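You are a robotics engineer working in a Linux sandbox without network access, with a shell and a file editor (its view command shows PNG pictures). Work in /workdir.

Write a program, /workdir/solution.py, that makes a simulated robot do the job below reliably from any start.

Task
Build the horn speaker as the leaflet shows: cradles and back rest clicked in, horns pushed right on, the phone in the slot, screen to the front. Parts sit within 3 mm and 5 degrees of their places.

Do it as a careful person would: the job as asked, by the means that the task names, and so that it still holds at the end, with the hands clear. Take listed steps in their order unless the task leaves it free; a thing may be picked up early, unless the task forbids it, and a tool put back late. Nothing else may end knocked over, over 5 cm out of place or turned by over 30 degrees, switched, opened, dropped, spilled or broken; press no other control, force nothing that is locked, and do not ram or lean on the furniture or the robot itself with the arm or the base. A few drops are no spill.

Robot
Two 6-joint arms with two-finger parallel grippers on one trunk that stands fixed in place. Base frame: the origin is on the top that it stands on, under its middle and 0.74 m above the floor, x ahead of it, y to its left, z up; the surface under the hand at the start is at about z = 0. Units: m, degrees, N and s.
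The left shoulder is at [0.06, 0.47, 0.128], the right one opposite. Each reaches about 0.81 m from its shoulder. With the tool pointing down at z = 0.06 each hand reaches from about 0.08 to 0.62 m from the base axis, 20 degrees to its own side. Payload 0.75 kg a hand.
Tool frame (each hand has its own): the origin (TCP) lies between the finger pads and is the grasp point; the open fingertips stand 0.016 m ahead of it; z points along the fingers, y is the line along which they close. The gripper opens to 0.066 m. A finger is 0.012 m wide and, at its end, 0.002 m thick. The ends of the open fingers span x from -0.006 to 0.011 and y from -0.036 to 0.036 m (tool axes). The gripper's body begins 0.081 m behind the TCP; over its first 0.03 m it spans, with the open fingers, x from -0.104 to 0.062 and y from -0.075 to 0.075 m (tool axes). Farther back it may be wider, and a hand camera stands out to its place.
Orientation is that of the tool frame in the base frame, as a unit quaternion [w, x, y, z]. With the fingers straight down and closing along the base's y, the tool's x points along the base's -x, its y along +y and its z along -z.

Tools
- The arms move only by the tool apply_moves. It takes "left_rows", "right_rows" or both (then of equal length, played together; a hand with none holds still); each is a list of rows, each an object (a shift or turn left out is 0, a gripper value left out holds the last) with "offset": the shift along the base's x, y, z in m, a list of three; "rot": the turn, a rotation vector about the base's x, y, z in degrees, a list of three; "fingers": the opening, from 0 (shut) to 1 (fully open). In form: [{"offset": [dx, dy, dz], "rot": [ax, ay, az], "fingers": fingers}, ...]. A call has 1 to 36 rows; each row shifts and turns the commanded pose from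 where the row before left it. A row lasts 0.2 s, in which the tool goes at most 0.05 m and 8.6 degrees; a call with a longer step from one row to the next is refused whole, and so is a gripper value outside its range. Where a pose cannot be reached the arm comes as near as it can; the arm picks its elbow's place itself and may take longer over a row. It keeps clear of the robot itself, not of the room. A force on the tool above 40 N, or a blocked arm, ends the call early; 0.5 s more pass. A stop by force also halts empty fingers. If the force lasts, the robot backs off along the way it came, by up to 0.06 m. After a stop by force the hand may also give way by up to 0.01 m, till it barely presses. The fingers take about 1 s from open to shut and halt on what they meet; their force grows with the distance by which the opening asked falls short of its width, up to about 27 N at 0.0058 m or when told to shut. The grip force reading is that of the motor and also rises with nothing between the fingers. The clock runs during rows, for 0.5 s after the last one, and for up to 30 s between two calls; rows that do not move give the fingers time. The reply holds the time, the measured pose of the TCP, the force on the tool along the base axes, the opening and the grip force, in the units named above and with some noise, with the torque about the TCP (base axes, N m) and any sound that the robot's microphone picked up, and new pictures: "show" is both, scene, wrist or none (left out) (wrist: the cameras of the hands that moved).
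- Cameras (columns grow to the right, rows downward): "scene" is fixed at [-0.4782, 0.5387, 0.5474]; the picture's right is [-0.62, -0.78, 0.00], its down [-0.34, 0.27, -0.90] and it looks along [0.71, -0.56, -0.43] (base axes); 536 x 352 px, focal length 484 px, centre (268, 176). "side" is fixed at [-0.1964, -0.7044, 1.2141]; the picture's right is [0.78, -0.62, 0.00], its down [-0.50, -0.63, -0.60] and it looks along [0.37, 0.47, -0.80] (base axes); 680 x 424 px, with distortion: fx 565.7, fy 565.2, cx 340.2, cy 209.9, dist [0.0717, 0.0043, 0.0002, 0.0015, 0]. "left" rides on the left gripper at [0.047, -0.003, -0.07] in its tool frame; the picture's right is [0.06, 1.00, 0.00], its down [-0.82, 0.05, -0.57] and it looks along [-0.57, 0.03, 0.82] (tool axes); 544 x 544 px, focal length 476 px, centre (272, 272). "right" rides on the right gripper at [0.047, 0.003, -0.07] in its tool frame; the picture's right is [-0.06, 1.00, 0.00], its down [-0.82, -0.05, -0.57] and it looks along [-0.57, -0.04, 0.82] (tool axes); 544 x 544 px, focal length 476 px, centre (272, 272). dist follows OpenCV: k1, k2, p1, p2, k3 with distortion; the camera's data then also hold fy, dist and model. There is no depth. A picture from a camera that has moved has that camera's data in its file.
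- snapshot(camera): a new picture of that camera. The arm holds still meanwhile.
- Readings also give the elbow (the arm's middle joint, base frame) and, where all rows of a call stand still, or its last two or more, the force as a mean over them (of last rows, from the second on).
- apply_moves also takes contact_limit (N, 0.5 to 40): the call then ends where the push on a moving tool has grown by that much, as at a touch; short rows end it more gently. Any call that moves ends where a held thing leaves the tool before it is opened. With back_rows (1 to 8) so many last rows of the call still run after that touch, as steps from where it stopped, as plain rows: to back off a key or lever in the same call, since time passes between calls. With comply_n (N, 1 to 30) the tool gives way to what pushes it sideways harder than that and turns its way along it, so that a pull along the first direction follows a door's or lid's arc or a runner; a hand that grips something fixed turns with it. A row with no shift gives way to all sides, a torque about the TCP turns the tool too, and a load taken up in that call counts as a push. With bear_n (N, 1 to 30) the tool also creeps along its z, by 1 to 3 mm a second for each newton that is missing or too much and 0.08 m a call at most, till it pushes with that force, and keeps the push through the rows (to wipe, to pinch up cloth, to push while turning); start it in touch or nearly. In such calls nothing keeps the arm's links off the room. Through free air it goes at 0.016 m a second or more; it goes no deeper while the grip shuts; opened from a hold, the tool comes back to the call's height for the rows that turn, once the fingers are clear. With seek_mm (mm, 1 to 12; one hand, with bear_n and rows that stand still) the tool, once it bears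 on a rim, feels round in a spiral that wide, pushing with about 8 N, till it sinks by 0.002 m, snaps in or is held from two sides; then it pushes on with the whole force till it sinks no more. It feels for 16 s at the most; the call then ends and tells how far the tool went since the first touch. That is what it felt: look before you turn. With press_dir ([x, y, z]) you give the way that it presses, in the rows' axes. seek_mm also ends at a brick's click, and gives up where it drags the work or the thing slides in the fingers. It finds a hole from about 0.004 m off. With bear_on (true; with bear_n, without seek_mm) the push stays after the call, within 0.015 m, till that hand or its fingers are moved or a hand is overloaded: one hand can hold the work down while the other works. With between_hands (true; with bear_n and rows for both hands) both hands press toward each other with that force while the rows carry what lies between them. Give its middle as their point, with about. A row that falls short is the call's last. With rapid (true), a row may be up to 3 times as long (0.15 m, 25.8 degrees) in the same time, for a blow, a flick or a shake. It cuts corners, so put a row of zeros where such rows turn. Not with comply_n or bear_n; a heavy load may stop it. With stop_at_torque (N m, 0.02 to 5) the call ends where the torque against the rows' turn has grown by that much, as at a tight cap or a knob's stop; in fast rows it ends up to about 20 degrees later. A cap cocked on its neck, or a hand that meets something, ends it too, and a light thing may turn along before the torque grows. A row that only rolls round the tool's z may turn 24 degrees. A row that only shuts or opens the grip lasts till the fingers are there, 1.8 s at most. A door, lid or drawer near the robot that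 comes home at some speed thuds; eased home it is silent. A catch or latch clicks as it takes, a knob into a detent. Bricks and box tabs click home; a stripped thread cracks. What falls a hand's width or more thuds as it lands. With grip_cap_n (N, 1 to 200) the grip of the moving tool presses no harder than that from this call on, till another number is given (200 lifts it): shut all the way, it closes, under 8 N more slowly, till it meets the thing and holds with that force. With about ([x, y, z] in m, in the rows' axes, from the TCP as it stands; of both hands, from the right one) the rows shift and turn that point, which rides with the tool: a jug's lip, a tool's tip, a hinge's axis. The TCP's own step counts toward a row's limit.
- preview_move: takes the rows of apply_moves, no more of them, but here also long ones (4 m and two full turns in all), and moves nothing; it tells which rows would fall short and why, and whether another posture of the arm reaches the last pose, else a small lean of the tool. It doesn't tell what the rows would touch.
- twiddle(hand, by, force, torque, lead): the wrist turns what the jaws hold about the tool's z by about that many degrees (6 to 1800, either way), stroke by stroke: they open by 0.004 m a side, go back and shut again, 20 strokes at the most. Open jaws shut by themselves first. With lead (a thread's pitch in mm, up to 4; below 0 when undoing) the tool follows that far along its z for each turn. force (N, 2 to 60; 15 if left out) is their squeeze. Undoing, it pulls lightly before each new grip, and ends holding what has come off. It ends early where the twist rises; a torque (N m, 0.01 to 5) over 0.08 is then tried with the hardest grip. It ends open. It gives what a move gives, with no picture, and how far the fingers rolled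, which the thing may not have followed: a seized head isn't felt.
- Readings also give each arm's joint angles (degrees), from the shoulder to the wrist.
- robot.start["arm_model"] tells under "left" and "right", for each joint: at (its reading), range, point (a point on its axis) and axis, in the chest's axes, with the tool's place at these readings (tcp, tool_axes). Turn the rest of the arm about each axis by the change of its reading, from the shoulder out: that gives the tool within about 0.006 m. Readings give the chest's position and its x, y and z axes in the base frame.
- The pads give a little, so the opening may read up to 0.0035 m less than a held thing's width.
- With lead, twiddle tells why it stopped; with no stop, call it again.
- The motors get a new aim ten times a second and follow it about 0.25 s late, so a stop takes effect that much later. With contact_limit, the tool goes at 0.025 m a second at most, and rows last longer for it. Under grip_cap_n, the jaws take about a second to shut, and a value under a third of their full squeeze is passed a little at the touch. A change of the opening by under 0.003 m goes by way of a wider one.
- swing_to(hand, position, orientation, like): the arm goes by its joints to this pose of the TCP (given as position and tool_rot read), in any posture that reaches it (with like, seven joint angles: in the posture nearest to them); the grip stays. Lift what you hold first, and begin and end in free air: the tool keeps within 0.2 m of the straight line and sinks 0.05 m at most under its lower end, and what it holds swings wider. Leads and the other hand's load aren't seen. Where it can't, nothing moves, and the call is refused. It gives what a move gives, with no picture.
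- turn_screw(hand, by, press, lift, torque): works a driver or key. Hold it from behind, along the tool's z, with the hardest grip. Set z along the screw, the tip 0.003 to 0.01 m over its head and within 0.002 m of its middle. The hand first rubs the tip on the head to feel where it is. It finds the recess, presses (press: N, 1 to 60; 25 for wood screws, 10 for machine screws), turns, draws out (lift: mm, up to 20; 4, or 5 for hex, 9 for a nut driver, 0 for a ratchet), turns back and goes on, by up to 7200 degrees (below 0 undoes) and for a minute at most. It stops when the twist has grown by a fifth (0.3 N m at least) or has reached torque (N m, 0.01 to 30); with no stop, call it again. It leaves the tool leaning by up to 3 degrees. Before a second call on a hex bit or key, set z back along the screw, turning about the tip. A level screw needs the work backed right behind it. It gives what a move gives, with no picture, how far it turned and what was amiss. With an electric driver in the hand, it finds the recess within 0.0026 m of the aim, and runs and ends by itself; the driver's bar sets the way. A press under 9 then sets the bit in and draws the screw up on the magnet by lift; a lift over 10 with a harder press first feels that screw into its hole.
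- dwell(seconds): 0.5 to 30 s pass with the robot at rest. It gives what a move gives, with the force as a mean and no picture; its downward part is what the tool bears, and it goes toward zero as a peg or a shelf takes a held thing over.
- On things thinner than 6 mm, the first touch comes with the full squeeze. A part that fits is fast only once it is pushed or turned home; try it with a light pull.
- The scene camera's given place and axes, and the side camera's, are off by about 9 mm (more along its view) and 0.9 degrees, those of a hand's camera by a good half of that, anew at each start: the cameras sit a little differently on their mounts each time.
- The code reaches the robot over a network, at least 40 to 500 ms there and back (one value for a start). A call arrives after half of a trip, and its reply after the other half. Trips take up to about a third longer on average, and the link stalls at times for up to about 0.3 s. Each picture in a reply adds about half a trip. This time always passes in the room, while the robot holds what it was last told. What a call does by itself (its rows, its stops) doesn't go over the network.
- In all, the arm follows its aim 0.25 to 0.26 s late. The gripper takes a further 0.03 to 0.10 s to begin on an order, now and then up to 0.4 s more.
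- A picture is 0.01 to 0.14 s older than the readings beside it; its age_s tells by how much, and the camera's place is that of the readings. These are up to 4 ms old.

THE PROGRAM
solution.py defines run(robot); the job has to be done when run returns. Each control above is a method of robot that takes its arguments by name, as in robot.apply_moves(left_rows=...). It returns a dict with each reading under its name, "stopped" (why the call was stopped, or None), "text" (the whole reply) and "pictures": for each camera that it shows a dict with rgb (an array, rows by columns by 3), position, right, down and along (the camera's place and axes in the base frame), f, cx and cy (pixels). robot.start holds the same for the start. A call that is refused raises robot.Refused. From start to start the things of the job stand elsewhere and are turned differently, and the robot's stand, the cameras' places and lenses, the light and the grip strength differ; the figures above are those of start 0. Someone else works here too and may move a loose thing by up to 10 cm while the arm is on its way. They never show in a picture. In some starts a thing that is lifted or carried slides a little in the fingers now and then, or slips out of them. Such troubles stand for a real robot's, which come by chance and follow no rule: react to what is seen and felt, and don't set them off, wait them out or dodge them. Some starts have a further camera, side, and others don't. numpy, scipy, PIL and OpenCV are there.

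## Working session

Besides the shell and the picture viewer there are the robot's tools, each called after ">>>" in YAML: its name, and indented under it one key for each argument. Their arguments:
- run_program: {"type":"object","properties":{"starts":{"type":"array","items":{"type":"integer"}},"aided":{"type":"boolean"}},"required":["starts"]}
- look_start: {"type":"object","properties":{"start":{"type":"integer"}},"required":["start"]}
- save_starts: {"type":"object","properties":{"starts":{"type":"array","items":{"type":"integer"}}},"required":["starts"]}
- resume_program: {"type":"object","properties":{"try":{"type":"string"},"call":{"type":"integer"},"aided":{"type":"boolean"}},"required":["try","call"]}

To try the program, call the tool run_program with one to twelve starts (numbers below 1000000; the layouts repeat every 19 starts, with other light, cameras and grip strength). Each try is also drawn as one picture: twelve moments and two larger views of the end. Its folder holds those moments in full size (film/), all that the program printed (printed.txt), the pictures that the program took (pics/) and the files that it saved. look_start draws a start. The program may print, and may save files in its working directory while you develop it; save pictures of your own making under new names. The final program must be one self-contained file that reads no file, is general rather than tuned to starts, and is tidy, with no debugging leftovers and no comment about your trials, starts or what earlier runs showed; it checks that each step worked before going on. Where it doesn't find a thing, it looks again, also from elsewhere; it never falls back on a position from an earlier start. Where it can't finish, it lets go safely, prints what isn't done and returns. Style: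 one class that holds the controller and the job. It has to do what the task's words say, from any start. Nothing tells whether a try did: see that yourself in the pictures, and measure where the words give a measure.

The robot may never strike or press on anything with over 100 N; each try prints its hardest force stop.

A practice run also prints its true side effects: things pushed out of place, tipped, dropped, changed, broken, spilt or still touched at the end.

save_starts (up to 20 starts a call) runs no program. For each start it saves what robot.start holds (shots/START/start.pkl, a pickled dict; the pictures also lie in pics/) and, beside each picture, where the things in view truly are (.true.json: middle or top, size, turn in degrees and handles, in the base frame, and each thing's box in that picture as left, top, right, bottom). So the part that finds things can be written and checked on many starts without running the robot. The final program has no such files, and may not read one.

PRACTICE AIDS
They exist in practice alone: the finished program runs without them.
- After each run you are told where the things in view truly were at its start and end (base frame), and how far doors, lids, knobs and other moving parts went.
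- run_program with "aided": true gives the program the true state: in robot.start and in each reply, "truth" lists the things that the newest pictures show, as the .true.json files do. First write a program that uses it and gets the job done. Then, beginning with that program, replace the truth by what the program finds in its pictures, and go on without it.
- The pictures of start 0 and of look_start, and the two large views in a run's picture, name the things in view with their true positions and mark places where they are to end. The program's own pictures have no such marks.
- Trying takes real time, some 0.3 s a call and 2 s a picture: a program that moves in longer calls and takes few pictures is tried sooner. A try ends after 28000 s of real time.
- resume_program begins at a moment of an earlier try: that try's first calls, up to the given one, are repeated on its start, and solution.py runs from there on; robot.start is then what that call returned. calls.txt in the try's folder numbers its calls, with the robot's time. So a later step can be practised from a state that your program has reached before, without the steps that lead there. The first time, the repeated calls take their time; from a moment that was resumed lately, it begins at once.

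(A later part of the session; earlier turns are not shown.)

View /workdir/tmp/scene0.png

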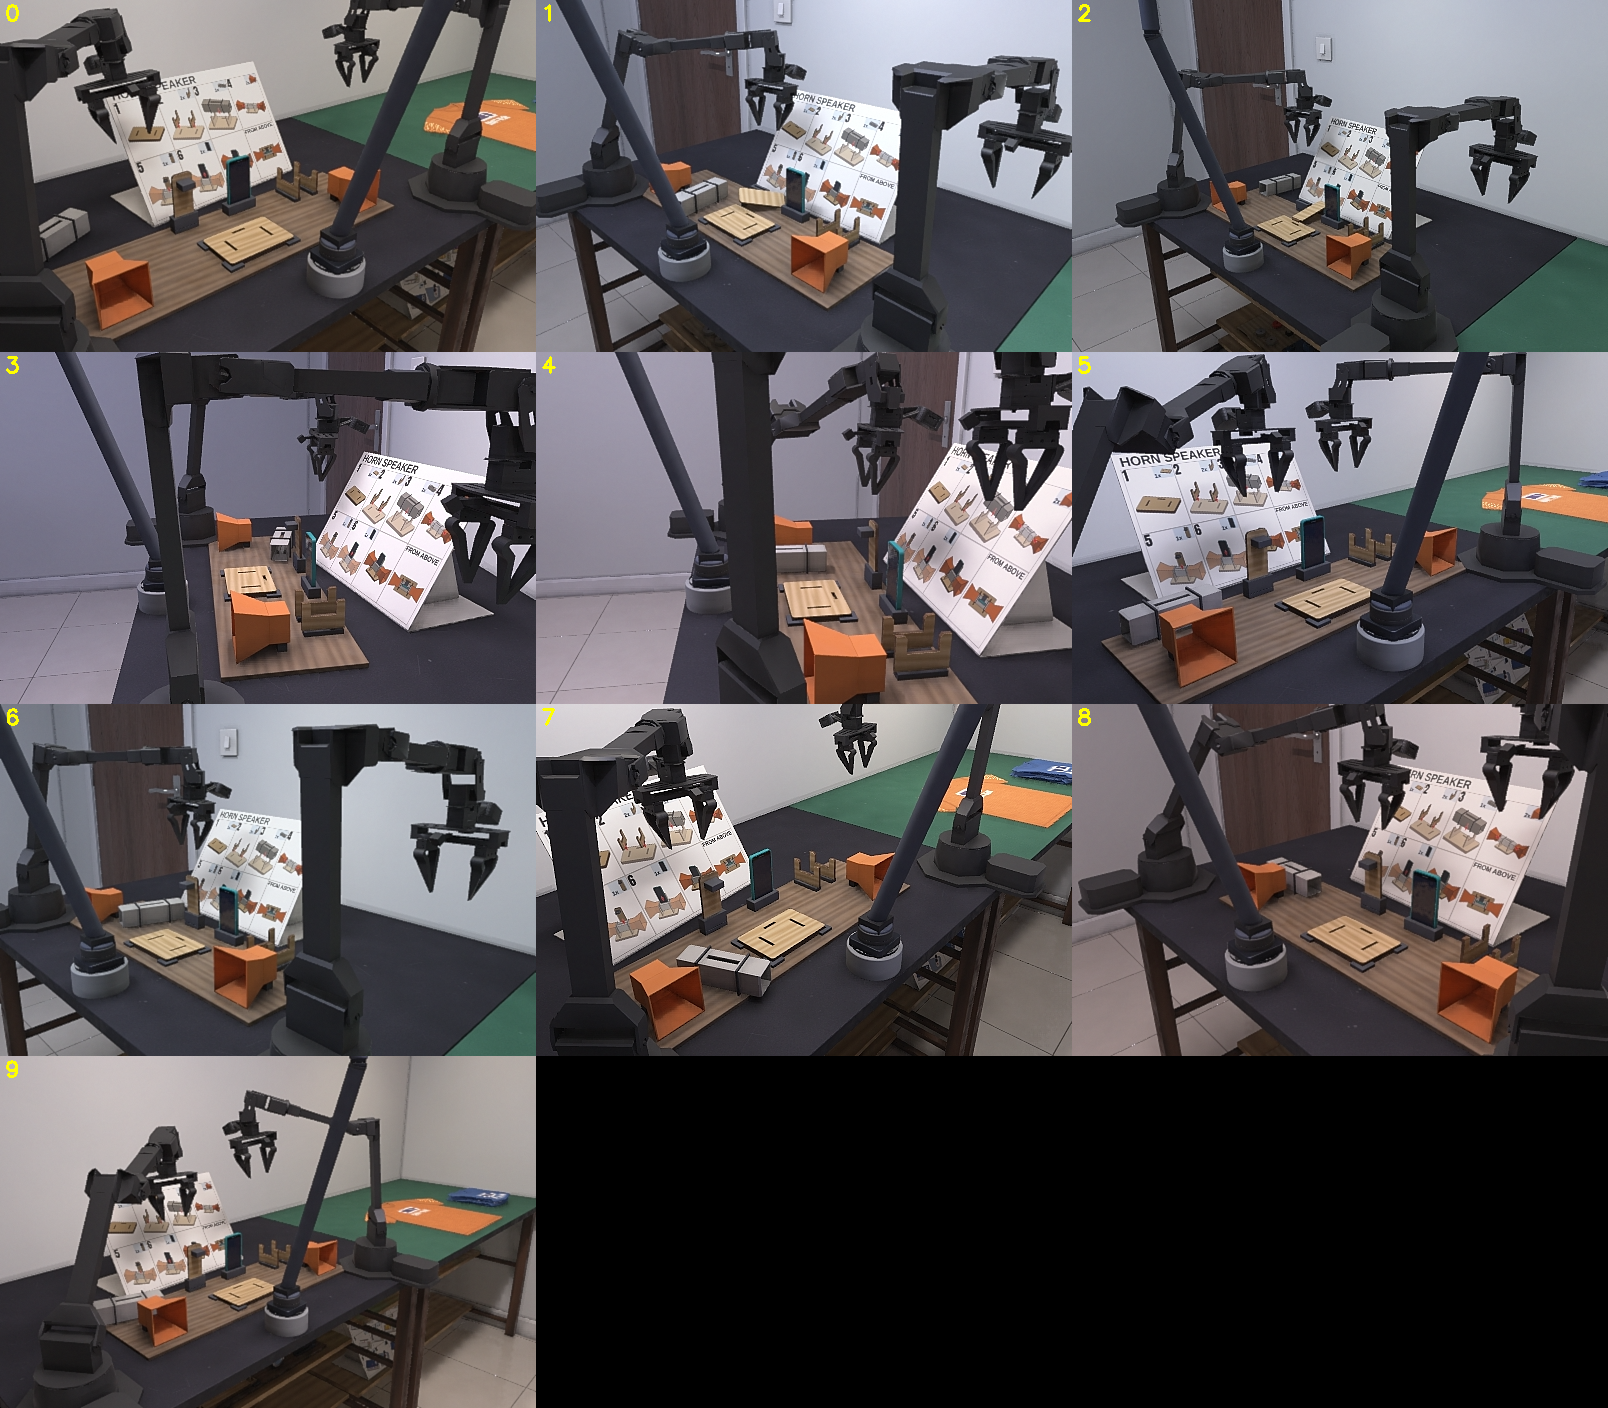

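View /workdir/tmp/side0.png

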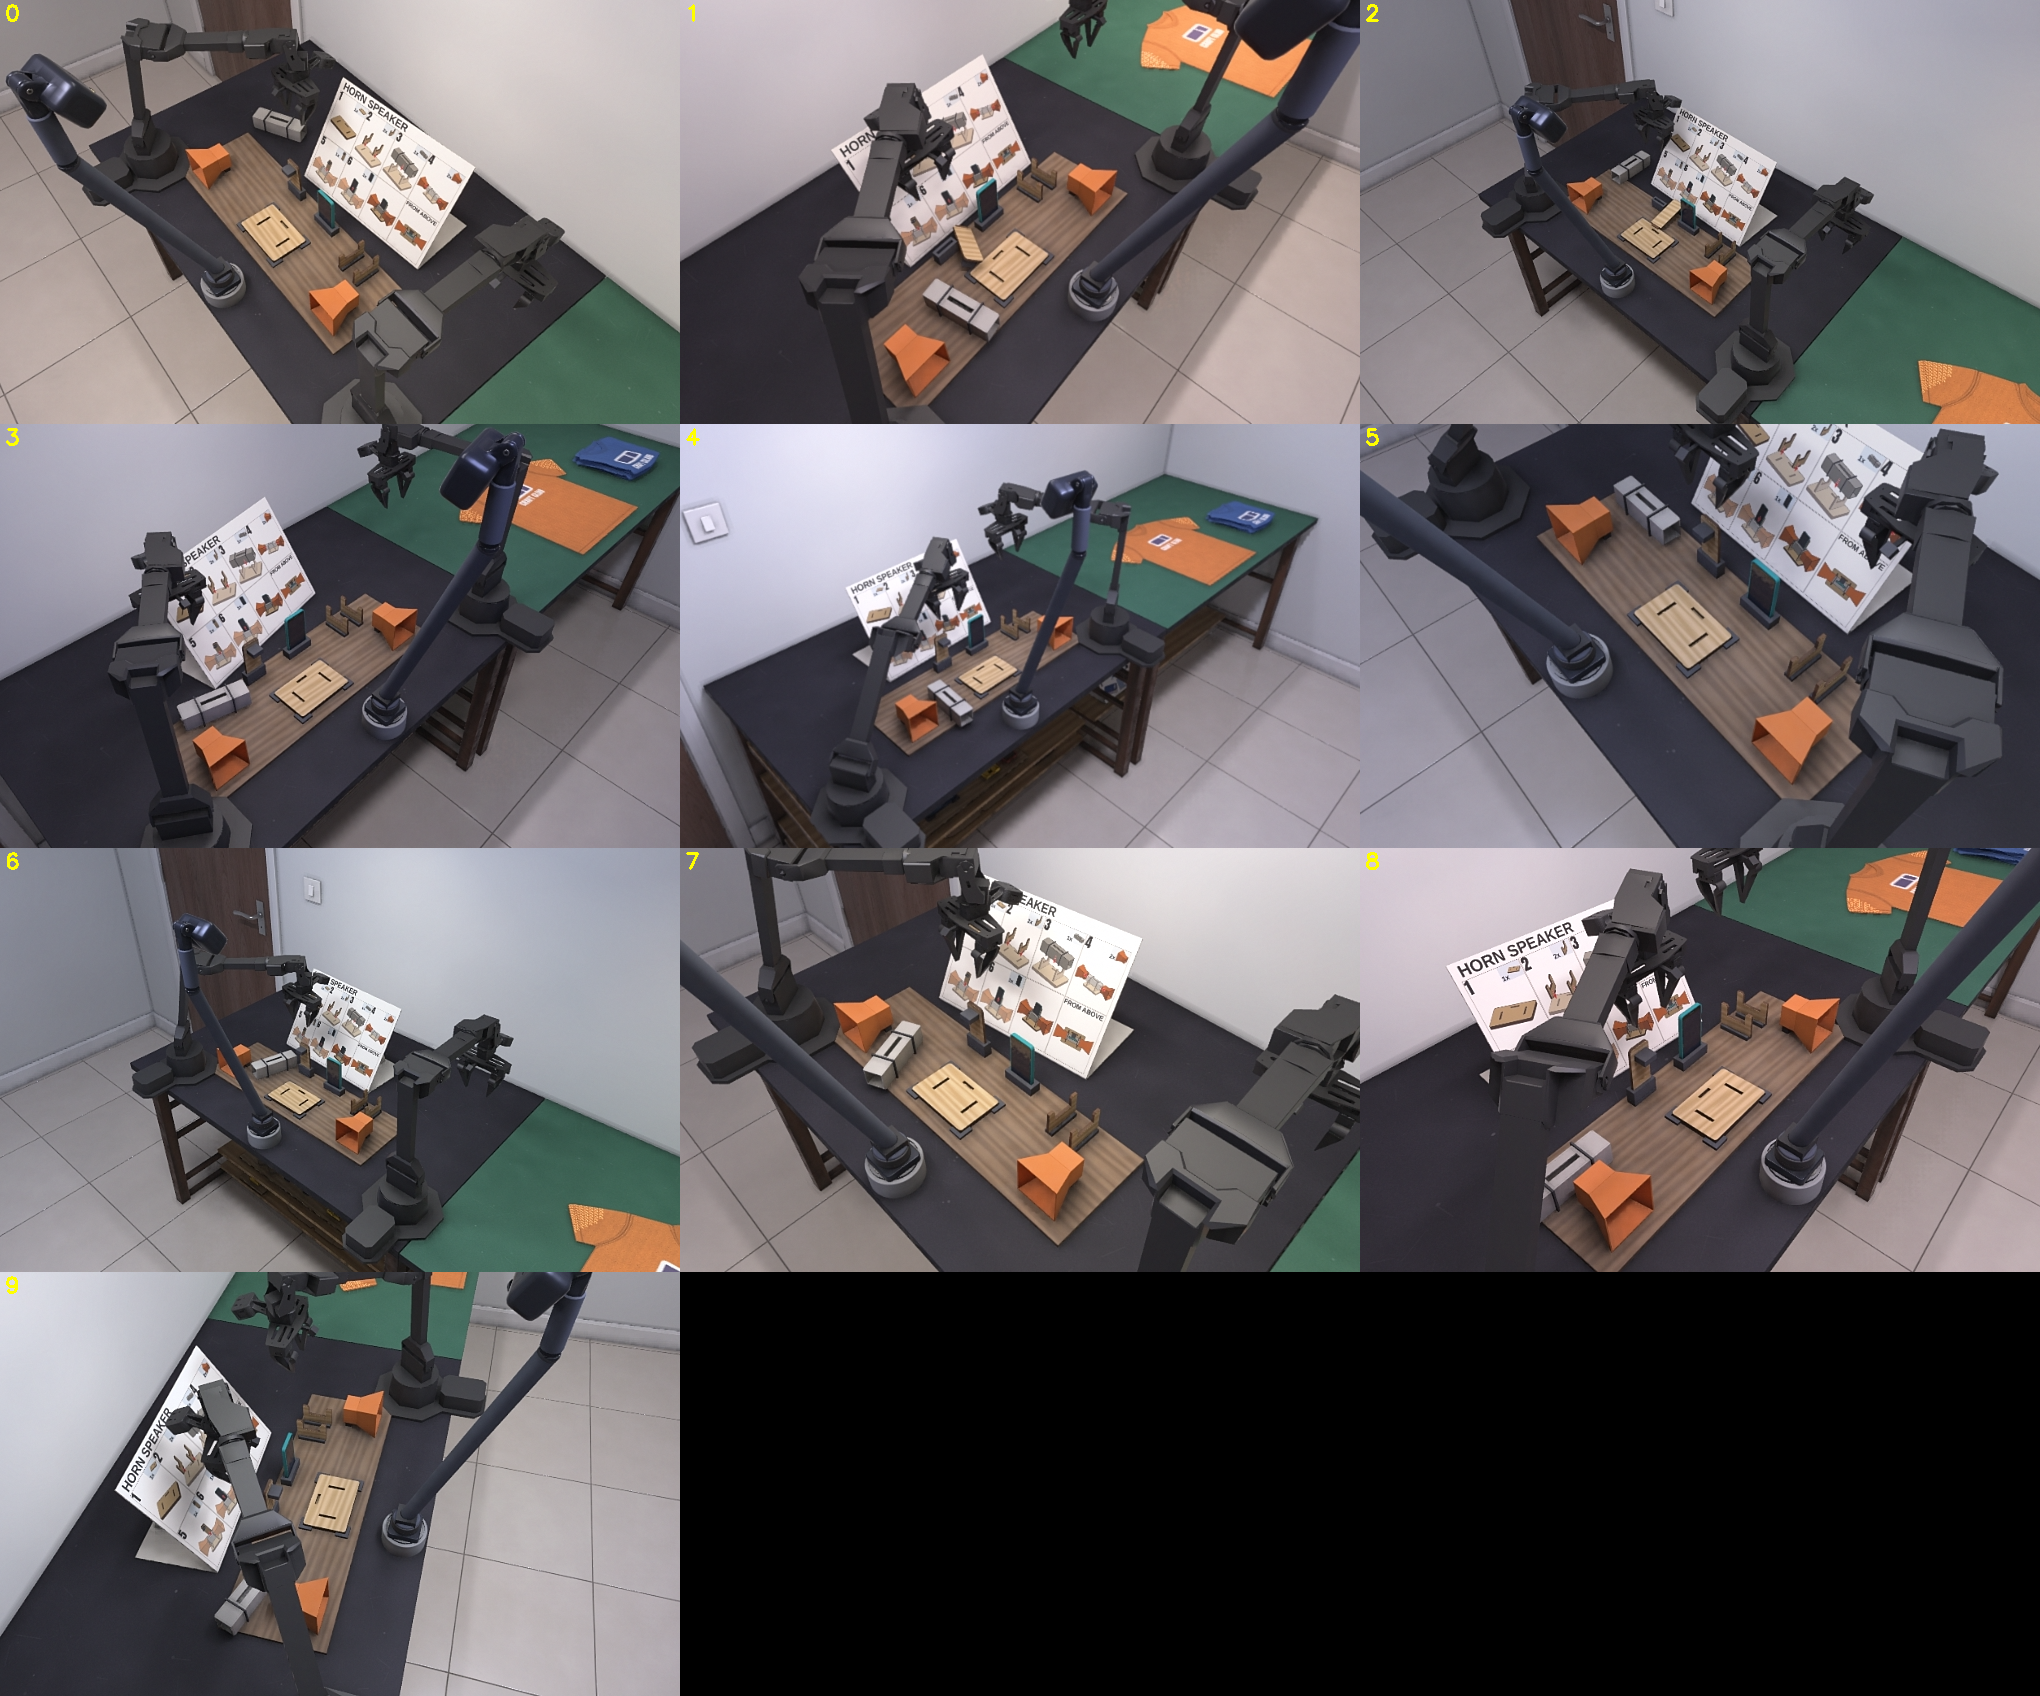

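View /workdir/tmp/side1.png

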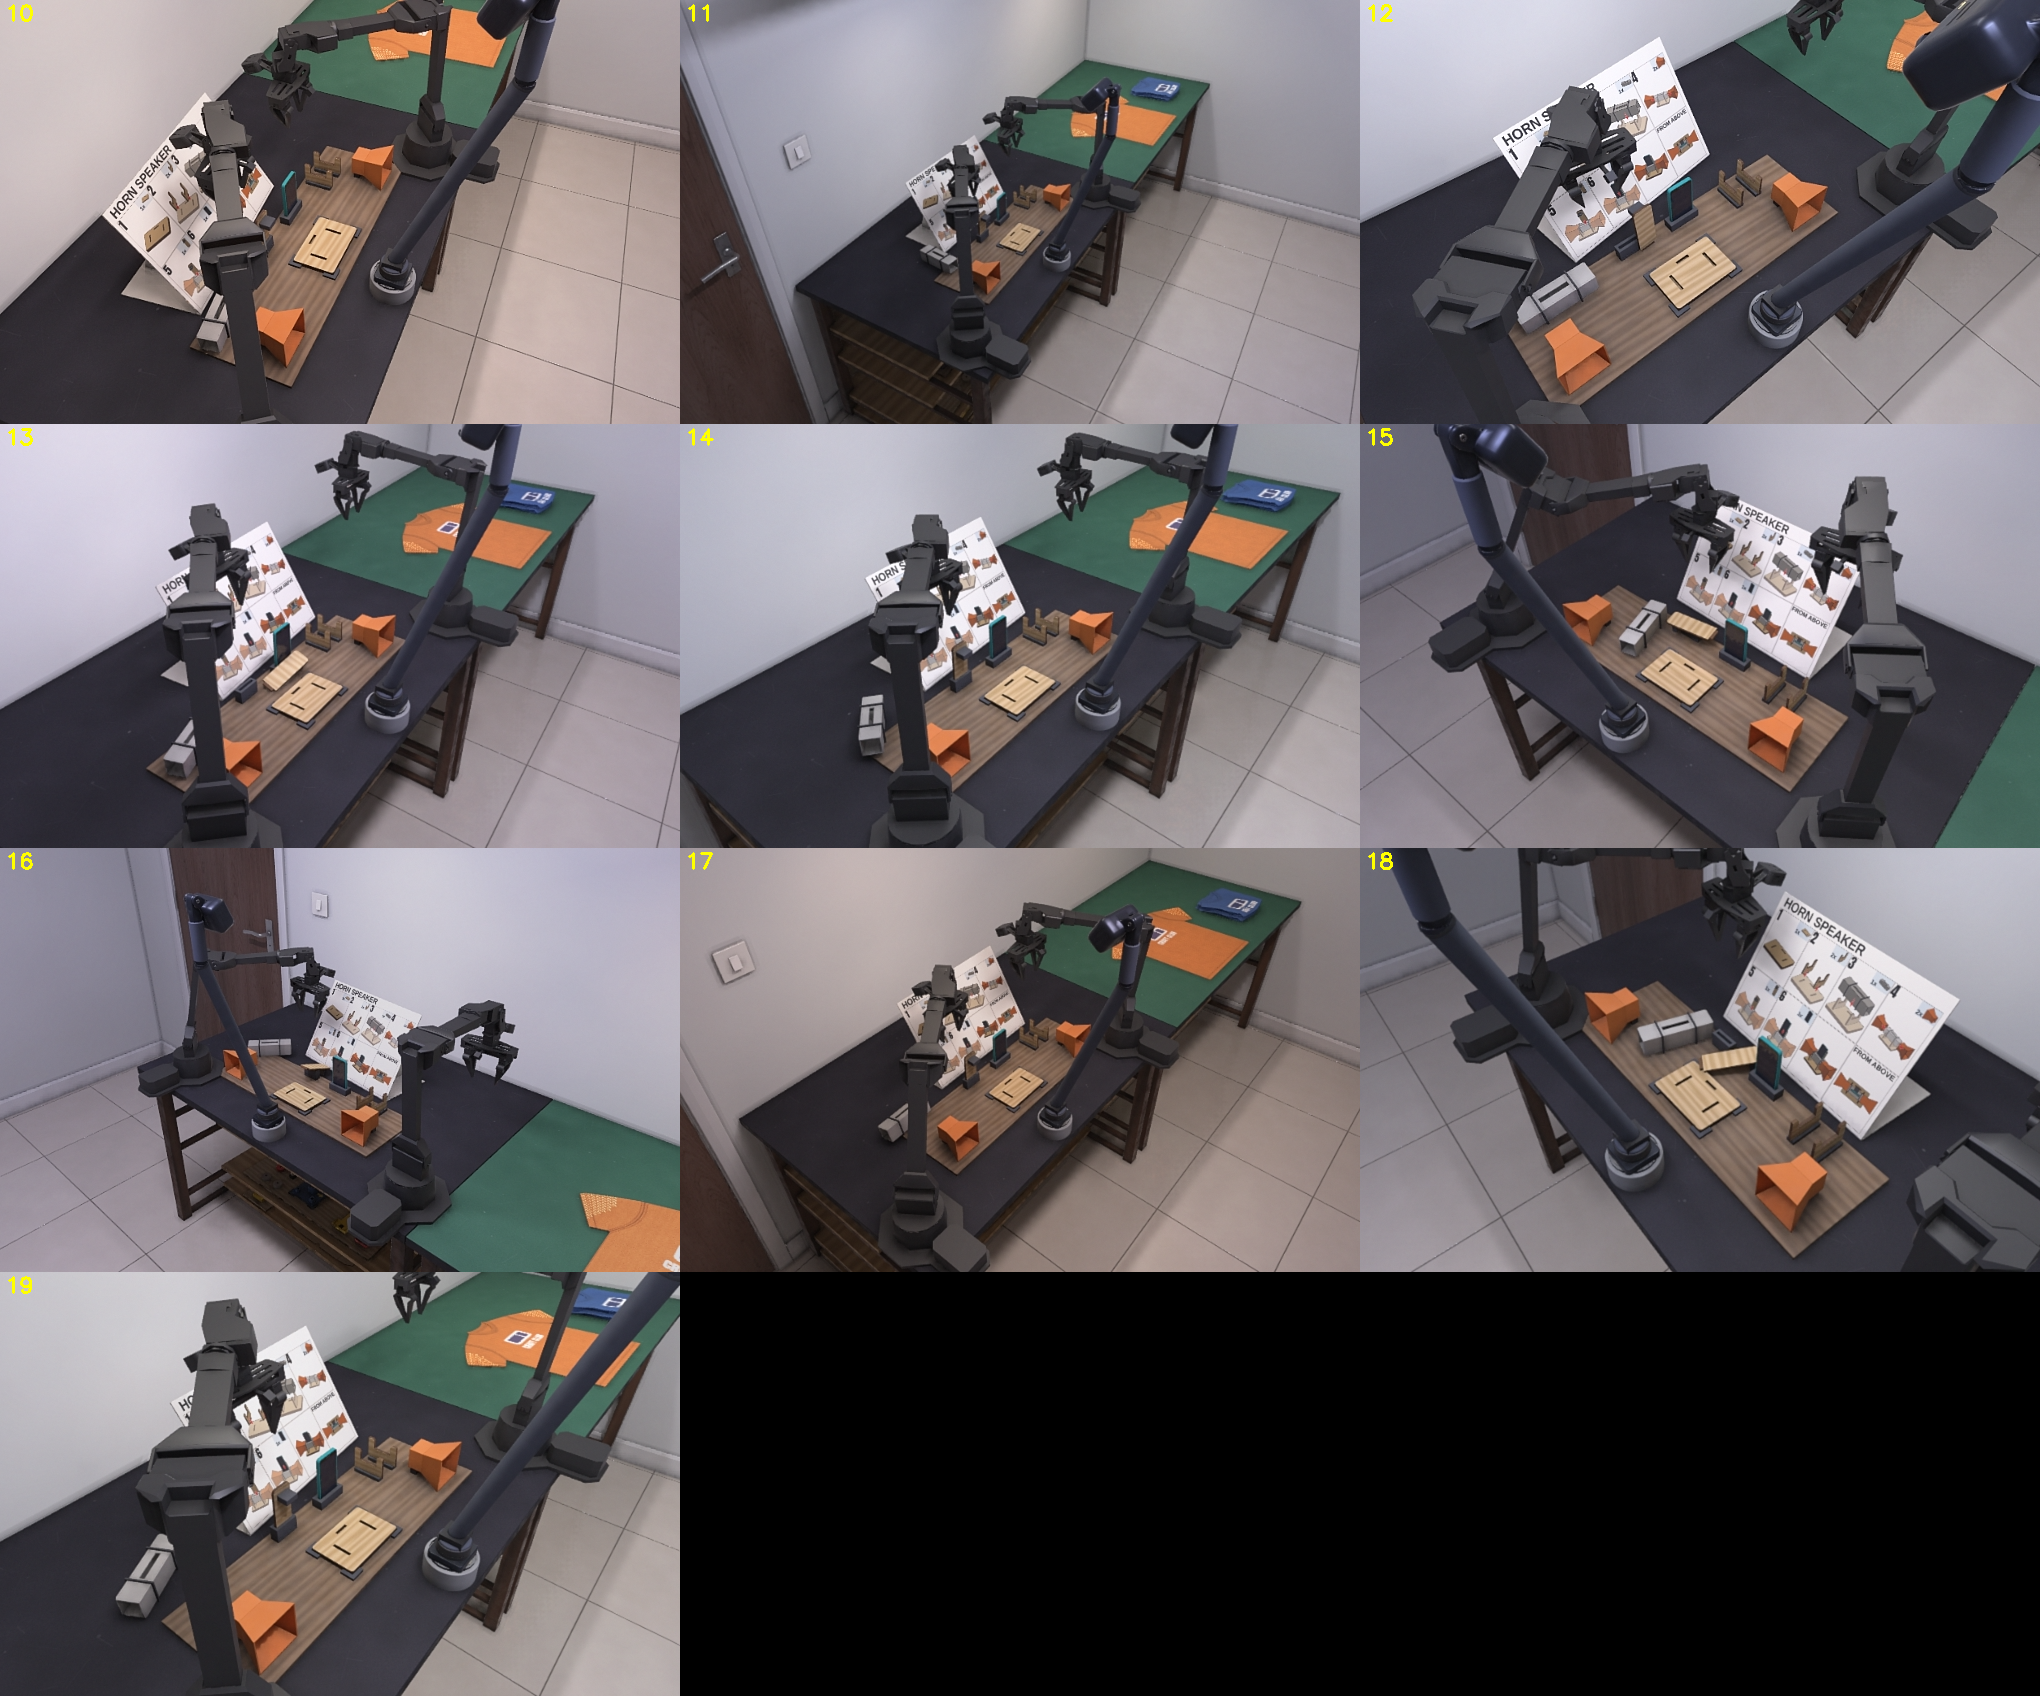

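>>> look_start:
  start: 5

```text
time_s: 0.0
left_position: [0.2872, 0.0131, 0.2166]
left_tool_rot: [-0.005, 0.004, 1.0, 0.01]
left_wrist_force: [0.8, 0.6, -0.1]
left_wrist_torque: [0.02, 0.01, 0.01]
left_opening: 0.0662
left_gripper_force: 0.2
left_joint angles: [63.6, 36.7, 0.0, 37.3, 0.1, 107.4, 63.0]
left_elbow: [0.1634, 0.2648, 0.3319]
right_position: [0.3787, -0.2801, 0.2188]
right_tool_rot: [-0.009, -0.002, 1.0, -0.006]
right_wrist_force: [-0.3, 0.7, 0.0]
right_wrist_torque: [0.02, 0.01, 0.0]
right_opening: 0.066
right_gripper_force: 0.1
right_joint angles: [30.8, 3.0, 0.0, 88.1, 0.0, 90.1, 30.6]
right_elbow: [0.1275, -0.4305, 0.4205]
chest position: [-0.0001, -0.0, 0.128]
chest axes: [[1.0, 0.0004, 0.0], [-0.0004, 1.0, 0.0], [0.0, 0.0, 1.0]]
pictures: runs/002_start5/pics/000_scene.png, runs/002_start5/pics/000_right.png, runs/002_start5/pics/000_left.png, runs/002_start5/pics/000_side.png
```

View /workdir/runs/002_start5/pics/000_side.png

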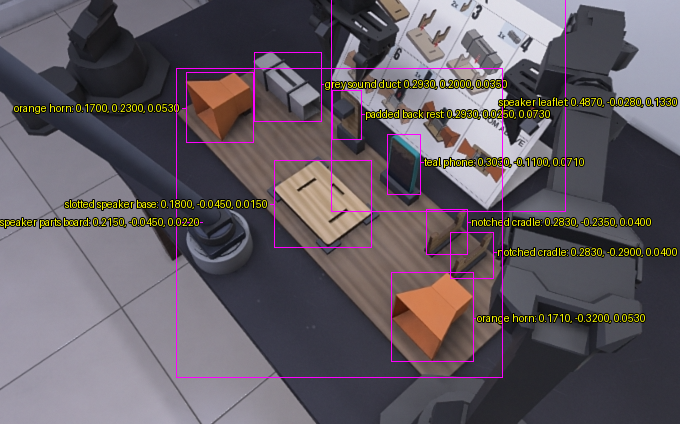

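```bash
cd /workdir; ls -R runs | head -30; cat > tmp/m2.py <<'E'
import pickle, numpy as np, cv2
def L(s,c): return pickle.load(open(f'shots/{s}/start.pkl','rb'))['pictures'][c]['rgb'][:,:,::-1]
ims=[]
for s in [4,5,8,9,10,11,15,17,1]:
    im=np.ascontiguousarray(L(s,'left')); cv2.putText(im,str(s),(5,20),0,0.7,(0,255,255),2); ims.append(im)
cv2.imwrite(f'tmp/left.png',np.vstack([np.hstack(ims[i*3:i*3+3]) for i in range(3)]))
E
python3 tmp/m2.py
```

```text
runs:
002_start5

runs/002_start5:
pics

runs/002_start5/pics:
000_left.json
000_left.png
000_right.json
000_right.png
000_scene.json
000_scene.png
000_side.json
000_side.png
```

View /workdir/tmp/left.png

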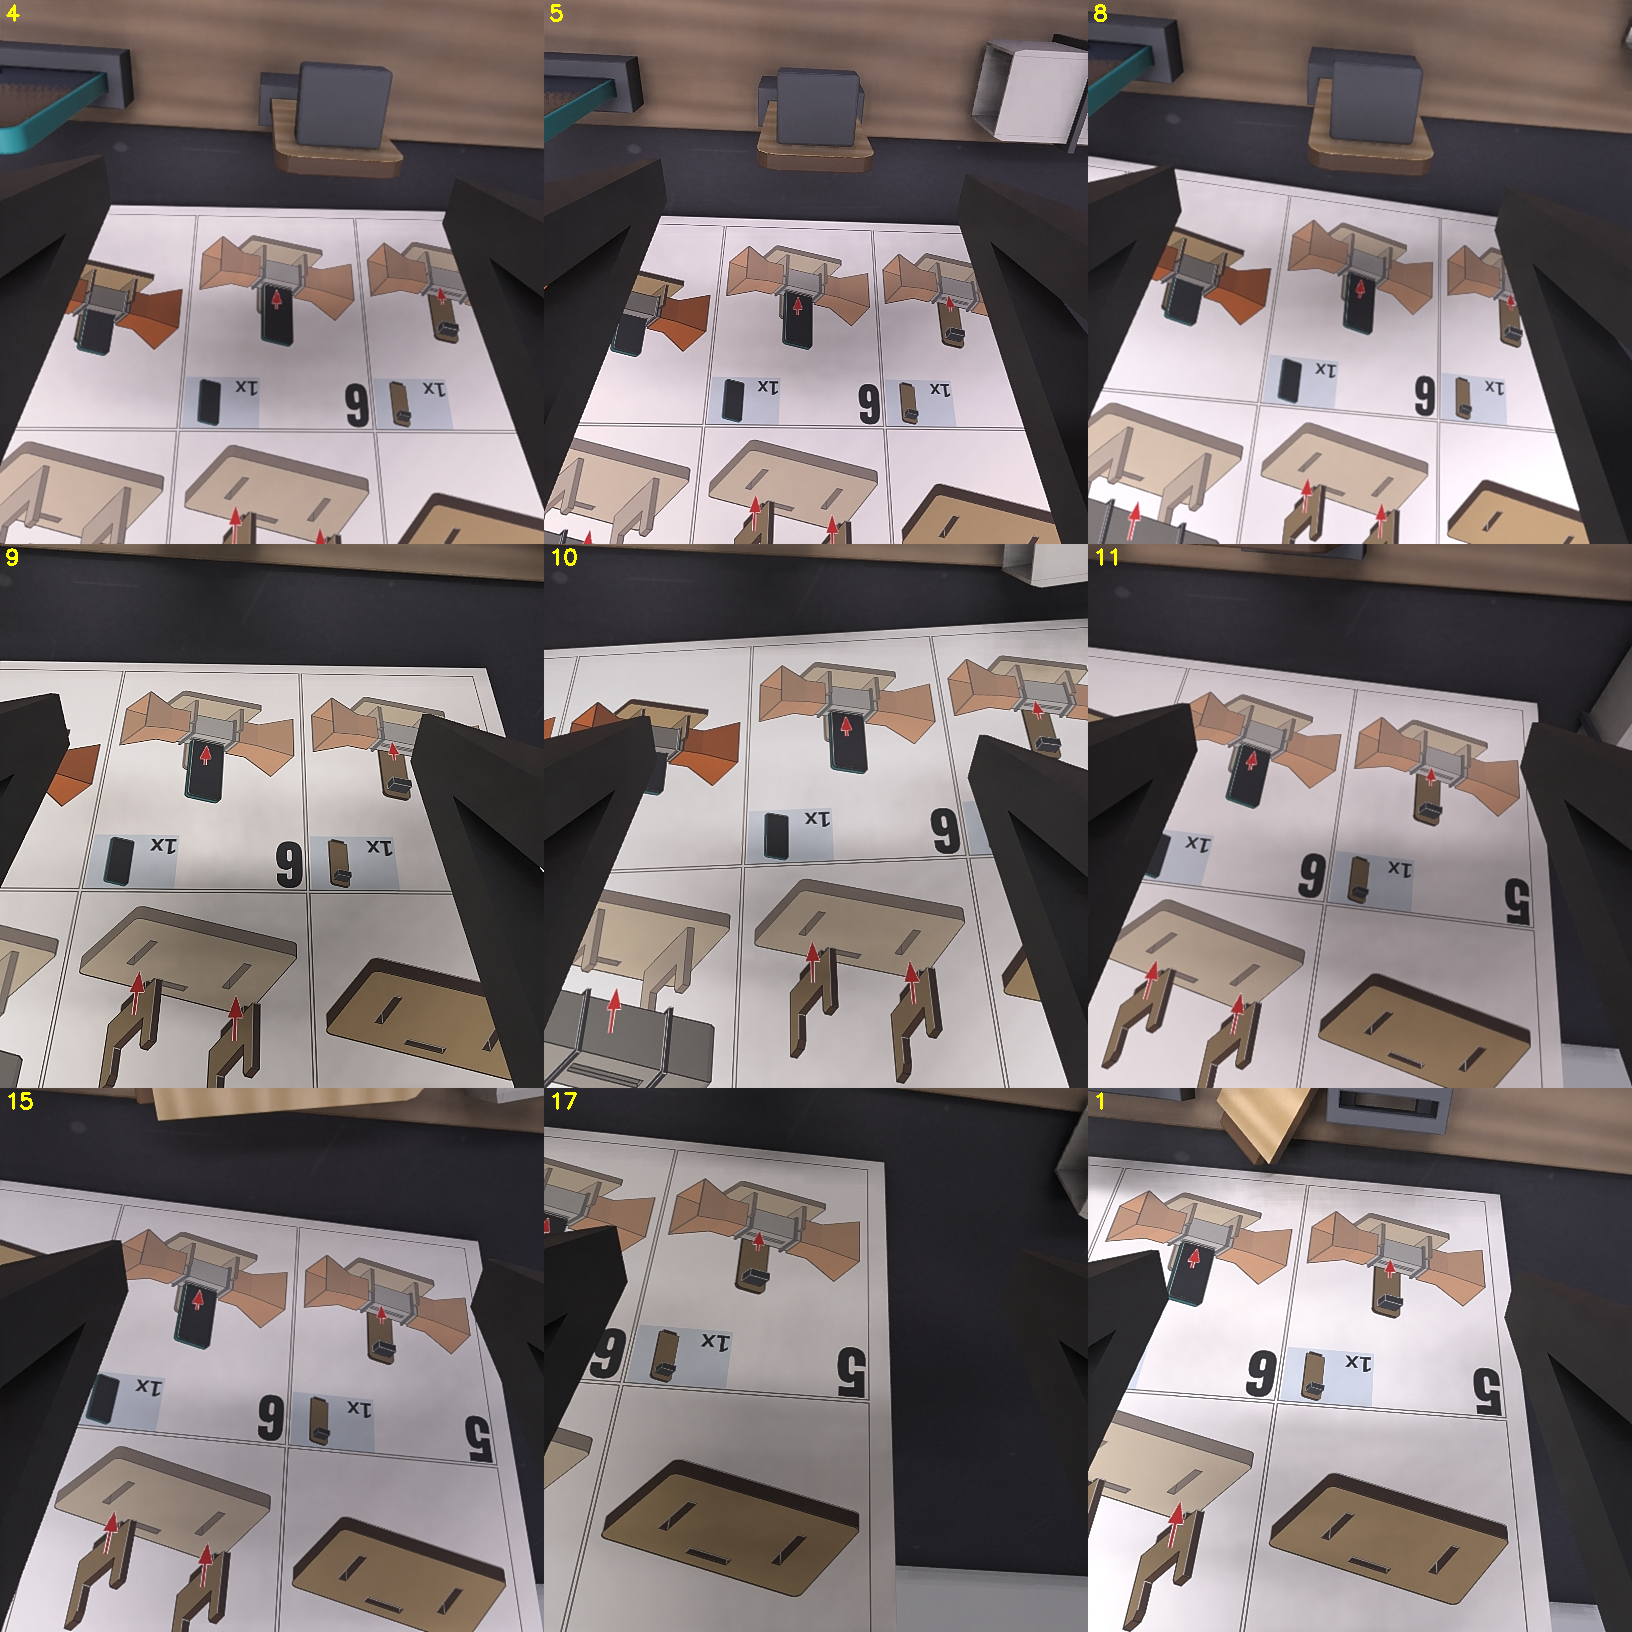

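```bash
cd /workdir; mkdir -p dev; cat > dev/explore_head.py <<'E'
import numpy as np, pickle, os, time
from scipy.spatial.transform import Rotation as Rot

def quat_R(q): return Rot.from_quat([q[1],q[2],q[3],q[0]]).as_matrix()
DOWN=np.diag([-1.,1,-1])
def Rz(a): return Rot.from_euler('z',a,degrees=True).as_matrix()
def Ry(a): return Rot.from_euler('y',a,degrees=True).as_matrix()
def Rx(a): return Rot.from_euler('x',a,degrees=True).as_matrix()
def tool(yaw=0,pitch=0,roll=0):
    # pitch>0: fingers lean toward camera's view direction
    return Rz(yaw)@Ry(-pitch)@Rx(roll)@DOWN
class X:
    def __init__(s,robot):
        s.r=robot; s.last=robot.start; s.log=[]
        s.cmd={h:(np.array(s.last[h+'_position']),quat_R(s.last[h+'_tool_rot'])) for h in('left','right')}
        s.rec('start',robot.start)
    def rec(s,tag,o):
        s.last=o
        s.log.append((tag,{h:(s.cmd[h][0].copy(),s.cmd[h][1].copy()) for h in s.cmd},o))
    def pose(s,h): return np.array(s.last[h+'_position']),quat_R(s.last[h+'_tool_rot'])
    def go(s,h,p,R=None,f=None,step=0.03,rstep=7,show='none',tag='',hold=0,**kw):
        p0,R0=s.cmd[h]; p=np.array(p,float)
        if R is None: R=R0
        rv=Rot.from_matrix(R@R0.T).as_rotvec(degrees=True); d=p-p0
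        n=int(max(1,np.ceil(np.linalg.norm(d)/step),np.ceil(np.linalg.norm(rv)/rstep)))
        rows=[dict(offset=list(d/n),rot=list(rv/n)) for _ in range(n)]+[dict(offset=[0,0,0]) for _ in range(hold)]
        if f is not None:
            for r in rows: r['fingers']=f
        o=s.r.apply_moves(**{h+'_rows':rows},show=show,**kw)
        s.cmd[h]=(p,R); s.rec(tag,o)
        pm,Rm=s.pose(h)
        print(tag,h,'t',o['time_s'],'cmd',np.round(p,4),'err',np.round((pm-p)*1000,1),np.round(Rot.from_matrix(Rm@R.T).as_rotvec(degrees=True),1),'F',o[h+'_wrist_force'],'open',o[h+'_opening'],'stop',o['stopped'])
        return o
    def look(s,h,target,dist,yaw,pitch,tag='',**kw):
        R=tool(yaw,pitch)
        al=R@np.array([-0.57,0,0.82]); c=np.array(target)-dist*al
        p=c-R@np.array([0.047,0,-0.07])
        return s.go(h,p,R,show='wrist',tag=tag,hold=2,**kw)
    def save(s):
        pickle.dump(s.log,open('log.pkl','wb'))
E
cat dev/explore_head.py > solution.py; cat >> solution.py <<'E'
def run(robot):
    x=X(robot)
    print(os.getcwd(), [a for a in dir(robot) if not a.startswith('_')])
    x.go('right',[0.25,-0.35,0.25],tool(0,0),tag='r0')
    x.go('left',[0.25,0.1,0.27],tool(0,0),tag='l0',show='wrist',hold=2)
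    print(x.last['text'])
    x.go('left',[0.27,0.08,0.27],tool(0,25),tag='leaf1',show='wrist',hold=2)
    x.go('left',[0.27,-0.06,0.25],tool(-15,25),tag='leaf2',show='wrist',hold=2)
    x.go('left',[0.2,0.1,0.25],tool(0,0),tag='l1')
    by=-0.045
    x.look('left',[0.18,by,0.02],0.30,0,-30,'base_top')
    x.look('left',[0.18,by,0.02],0.19,0,-30,'base_top2')
    x.look('left',[0.18,by,0.02],0.2,-90,0,'base_side')
    x.look('left',[0.293,by+0.07,0.07],0.22,-90,0,'rest_side')
    x.look('left',[0.293,0.2,0.04],0.2,-90,0,'duct1')
    x.look('left',[0.293,0.2,0.04],0.22,0,-30,'duct_top')
    x.look('left',[0.171,0.23,0.05],0.25,0,-30,'horn_top')
    x.go('left',[0.3,0.3,0.25],tool(0,0),tag='l2')
    x.look('right',[0.283,-0.26,0.04],0.2,0,-30,'cr_top')
    x.look('right',[0.283,-0.29,0.04],0.2,90,0,'cr_side')
    x.look('right',[0.283,-0.29,0.04],0.19,90,15,'cr_side2')
    x.look('right',[0.303,-0.11,0.08],0.22,90,0,'ph_side')
    x.look('right',[0.303,-0.11,0.08],0.22,20,10,'ph_front')
    x.look('right',[0.171,-0.32,0.05],0.23,90,0,'horn_side')
    x.go('right',[0.25,-0.35,0.25],tool(90,0),tag='r1')
    x.look('right',[0.171,-0.32,0.05],0.23,160,0,'horn_back')
    x.save()
E
```

```text
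(no output)
```

>>> run_program:
  starts: [5]
  aided: true

```text
start 5: the program ran to its end; ended at 51 s after 21 calls; force stops 0; side effects: none; picture: runs/003_start5/film.png
truly, at the start (base frame, m): grey sound duct middle [0.293, 0.2, 0.035], turned -90.0 degrees; orange horn middle [0.17, 0.23, 0.053], turned -90.0 degrees; orange horn middle [0.171, -0.32, 0.053], turned -90.0 degrees; teal phone middle [0.303, -0.11, 0.071], turned -90.0 degrees; notched cradle middle [0.283, -0.235, 0.04], turned -90.0 degrees; notched cradle middle [0.283, -0.29, 0.04], turned -90.0 degrees; padded back rest middle [0.293, 0.025, 0.073], turned -90.0 degrees; speaker parts board middle [0.215, -0.045, 0.022], turned -90.0 degrees; speaker leaflet middle [0.487, -0.028, 0.133], turned -90.0 degrees; slotted speaker base middle [0.18, -0.045, 0.015], turned -90.0 degrees
truly, at the end (base frame, m): grey sound duct middle [0.293, 0.2, 0.035], turned -90.0 degrees; orange horn middle [0.17, 0.23, 0.053], turned -90.0 degrees; orange horn middle [0.171, -0.32, 0.053], turned -90.0 degrees; teal phone middle [0.303, -0.11, 0.071], turned -90.0 degrees; notched cradle middle [0.283, -0.235, 0.04], turned -90.0 degrees; notched cradle middle [0.283, -0.29, 0.04], turned -90.0 degrees; padded back rest middle [0.293, 0.025, 0.073], turned -90.0 degrees; speaker parts board middle [0.215, -0.045, 0.022], turned -90.0 degrees; slotted speaker base middle [0.18, -0.045, 0.015], turned -90.0 degrees; speaker leaflet middle [0.487, -0.028, 0.133], turned -90.0 degrees
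 z of: [230.0, -110.0]
chest position: [-0.0001, -0.0, 0.128]
chest axes: [[1.0, 0.0, 0.0], [0.0, 1.0, 0.0], [0.0, 0.0, 1.0]]
leaf1 left t 5.3 cmd [0.27 0.08 0.27] err [ 0.5 -2.5 -0.5] [ 0.6  0.2 -0.8] F [1.9, -3.7, 1.2] open 0.0662 stop None
leaf2 left t 7.5 cmd [ 0.27 -0.06  0.25] err [2.2 1.6 0.7] [ 0.1  0.3 -0.3] F [0.6, 1.6, -0.2] open 0.0662 stop None
l1 left t 9.5 cmd [0.2  0.1  0.25] err [ 1.1 -1.9  2. ] [ 0.  -0.3 -0.7] F [1.2, -4.2, 2.0] open 0.0662 stop None
base_top left t 11.4 cmd [ 0.1606 -0.045   0.2344] err [ 3.9 18.9  3.7] [ 0.1 -4.3  0.2] F [-1.0, 2.3, -1.0] open 0.0662 stop None
base_top2 left t 13.4 cmd [ 0.1698 -0.045   0.125 ] err [ 2.5 20.1 -2.4] [ 0.6 -3.9  0.4] F [1.9, -5.2, 0.5] open 0.0662 stop None
base_side left t 17.3 cmd [0.18  0.022 0.114] err [ 6.3 22.5  0. ] [-3.1  1.8  0.3] F [1.5, -3.1, -0.1] open 0.0662 stop None
rest_side left t 19.5 cmd [0.293  0.1034 0.1804] err [ 2.4 23.2 -5. ] [-2.8  2.6 -0.1] F [0.2, -0.1, -1.4] open 0.0662 stop None
duct1 left t 21.8 cmd [0.293 0.267 0.134] err [ 4.3 20.2  7.6] [-3.8  2.2 -0.2] F [2.4, -2.5, 1.2] open 0.0662 stop None
duct_top left t 25.6 cmd [0.2803 0.2    0.1748] err [ 1.6 23.3  5.9] [-0.4 -4.2 -0. ] F [-2.6, 2.6, -0.3] open 0.0662 stop None
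horn_top left t 27.7 cmd [0.1558 0.23   0.2147] err [ 8.3 21.7  6.9] [-0.5 -4.3  0.5] F [1.3, -1.9, 1.3] open 0.0662 stop None
l2 left t 29.6 cmd [0.3  0.3  0.25] err [ 0.5 20.   0.9] [-0.5 -2.6 -0.2] F [-1.0, 0.2, -1.4] open 0.0662 stop None
cr_top right t 31.6 cmd [ 0.272  -0.26    0.1549] err [-2.  -4.   1.7] [-0.3 -0.3 -0.9] F [-2.2, -1.3, -0.5] open 0.066 stop None
cr_side right t 35.5 cmd [ 0.283 -0.357  0.134] err [0.3 1.9 3.4] [ 0.4  1.5 -0.2] F [1.6, 1.9, 0.6] open 0.066 stop None
cr_side2 right t 37.1 cmd [ 0.283  -0.3714  0.107 ] err [-0.5  1.3  4.2] [0.7 1.4 0.2] F [3.2, 1.6, -1.0] open 0.066 stop None
ph_side right t 39.6 cmd [ 0.303  -0.1884  0.1904] err [-0.1 -1.7 -0.6] [ 0.2  1.5 -0.2] F [-1.8, -2.4, -1.5] open 0.066 stop None
ph_front right t 42.9 cmd [ 0.2124 -0.143   0.1751] err [ 2.9 -0.1 -0.8] [-0.3 -0.4 -0.3] F [0.9, 3.1, -0.2] open 0.066 stop None
horn_side right t 46.1 cmd [ 0.171  -0.4041  0.1686] err [1.1 0.8 6.6] [ 1.1  0.9 -0.3] F [1.1, 0.7, 0.9] open 0.066 stop None
r1 right t 47.8 cmd [ 0.25 -0.35  0.25] err [-1.3 -2.4 -0.8] [ 0.6  1.4 -0.2] F [-0.4, -1.8, -1.7] open 0.066 stop None
horn_back right t 51.0 cmd [ 0.25   -0.3488  0.1686] err [ 0.8 -0.7  4.2] [-0.6  1.4 -0.7] F [0.7, 0.1, 0.9] open 0.066 stop None
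```

```bash
cd /workdir; ls runs/003_start5 runs/003_start5/pics | head -70; head -30 runs/003_start5/printed.txt; cat runs/003_start5/calls.txt | head -5
cat > dev/mont.py <<'E'
import pickle,sys,numpy as np,cv2
def mont(ims,cols,path):
    h=max(i.shape[0] for i in ims); w=max(i.shape[1] for i in ims)
    ims=[cv2.copyMakeBorder(i,0,h-i.shape[0],0,w-i.shape[1],0) for i in ims]
    while len(ims)%cols: ims.append(np.zeros_like(ims[0]))
    cv2.imwrite(path,np.vstack([np.hstack(ims[i:i+cols]) for i in range(0,len(ims),cols)]))
if __name__=='__main__':
    log=pickle.load(open(sys.argv[1],'rb')); tags=sys.argv[3:]
    ims=[]
    for i,(tag,cmd,o) in enumerate(log):
        if tag in tags:
            for c,p in o['pictures'].items():
                im=np.ascontiguousarray(p['rgb'][::-1,::-1,::-1]); cv2.putText(im,f'{i} {tag}',(5,20),0,0.6,(0,255,255),1); ims.append(im)
    mont(ims,3,sys.argv[2])
E
python3 dev/mont.py runs/003_start5/log.pkl tmp/a.png l0 leaf1 leaf2 base_top base_top2 base_side rest_side duct1 duct_top;  python3 dev/mont.py runs/003_start5/log.pkl tmp/b.png horn_top cr_top cr_side cr_side2 ph_side ph_front horn_side horn_back
```

```text
runs/003_start5:
calls.txt
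film
film.png
log.pkl
pics
printed.txt
solution.py

runs/003_start5/pics:
000_left.json
000_left.png
000_right.json
000_right.png
000_scene.json
000_scene.png
000_side.json
000_side.png
002_left.json
002_left.png
003_left.json
003_left.png
005_left.json
005_left.png
007_left.json
007_left.png
009_left.json
009_left.png
010_left.json
010_left.png
012_left.json
012_left.png
013_left.json
013_left.png
014_left.json
014_left.png
016_left.json
016_left.png
018_right.json
018_right.png
020_right.json
020_right.png
021_right.json
021_right.png
023_right.json
023_right.png
024_right.json
024_right.png
026_right.json
026_right.png
028_right.json
028_right.png
/workdir/runs/003_start5 ['Refused', 'start']
r0 right t 1.6 cmd [ 0.25 -0.35  0.25] err [2.7 1.7 3.6] [ 0.2 -0.5  0. ] F [1.5, 0.0, 2.0] open 0.066 stop None
l0 left t 3.4 cmd [0.25 0.1  0.27] err [-1.2 -3.4 -1.5] [ 0.1  0.1 -0.1] F [2.2, -3.8, 2.0] open 0.0662 stop None
time_s: 3.4
left_position: [0.2488, 0.0966, 0.2685]
left_tool_rot: [-0.001, 0.001, 1.0, 0.001]
left_wrist_force: [2.2, -3.8, 2.0]
left_mean force: [1.53, -3.53, 1.76]
left_wrist_torque: [0.03, -0.01, 0.04]
left_opening: 0.0662
left_gripper_force: 0.1
left_joint angles: [63.2, 13.0, 0.0, 65.2, 0.0, 101.9, 63.1]
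left_elbow: [0.1179, 0.3596, 0.4099]
right_position: [0.252, -0.3486, 0.2534]
right_tool_rot: [0.004, 0.0, 1.0, 0.002]
right_wrist_force: [2.4, 1.1, 1.4]
right_mean force: [1.91, 0.71, 1.36]
right_wrist_torque: [-0.04, -0.01, -0.03]
right_opening: 0.066
right_gripper_force: 0.0
right_joint angles: [32.4, -25.0, 0.0, 109.6, 0.0, 95.0, 32.3]
right_elbow: [-0.0041, -0.5082, 0.4241]
left joints allow a turn about the tool's z of: [230.0, -110.0]
chest position: [-0.0001, -0.0, 0.128]
chest axes: [[1.0, 0.0, 0.0], [0.0, 1.0, 0.0], [0.0, 0.0, 1.0]]
leaf1 left t 5.3 cmd [0.27 0.08 0.27] err [ 0.5 -2.5 -0.5] [ 0.6  0.2 -0.8] F [1.9, -3.7, 1.2] open 0.0662 stop None
leaf2 left t 7.5 cmd [ 0.27 -0.06  0.25] err [2.2 1.6 0.7] [ 0.1  0.3 -0.3] F [0.6, 1.6, -0.2] open 0.0662 stop None
l1 left t 9.5 cmd [0.2  0.1  0.25] err [ 1.1 -1.9  2. ] [ 0.  -0.3 -0.7] F [1.2, -4.2, 2.0] open 0.0662 stop None
base_top left t 11.4 cmd [ 0.1606 -0.045   0.2344] err [ 3.9 18.9  3.7] [ 0.1 -4.3  0.2] F [-1.0, 2.3, -1.0] open 0.0662 stop None
base_top2 left t 13.4 cmd [ 0.1698 -0.045   0.125 ] err [ 2.5 20.1 -2.4] [ 0.6 -3.9  0.4] F [1.9, -5.2, 0.5] open 0.0662 stop None
1 1.6 s apply_moves
2 3.4 s apply_moves
3 5.3 s apply_moves
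4 7.5 s apply_moves
5 9.5 s apply_moves
```

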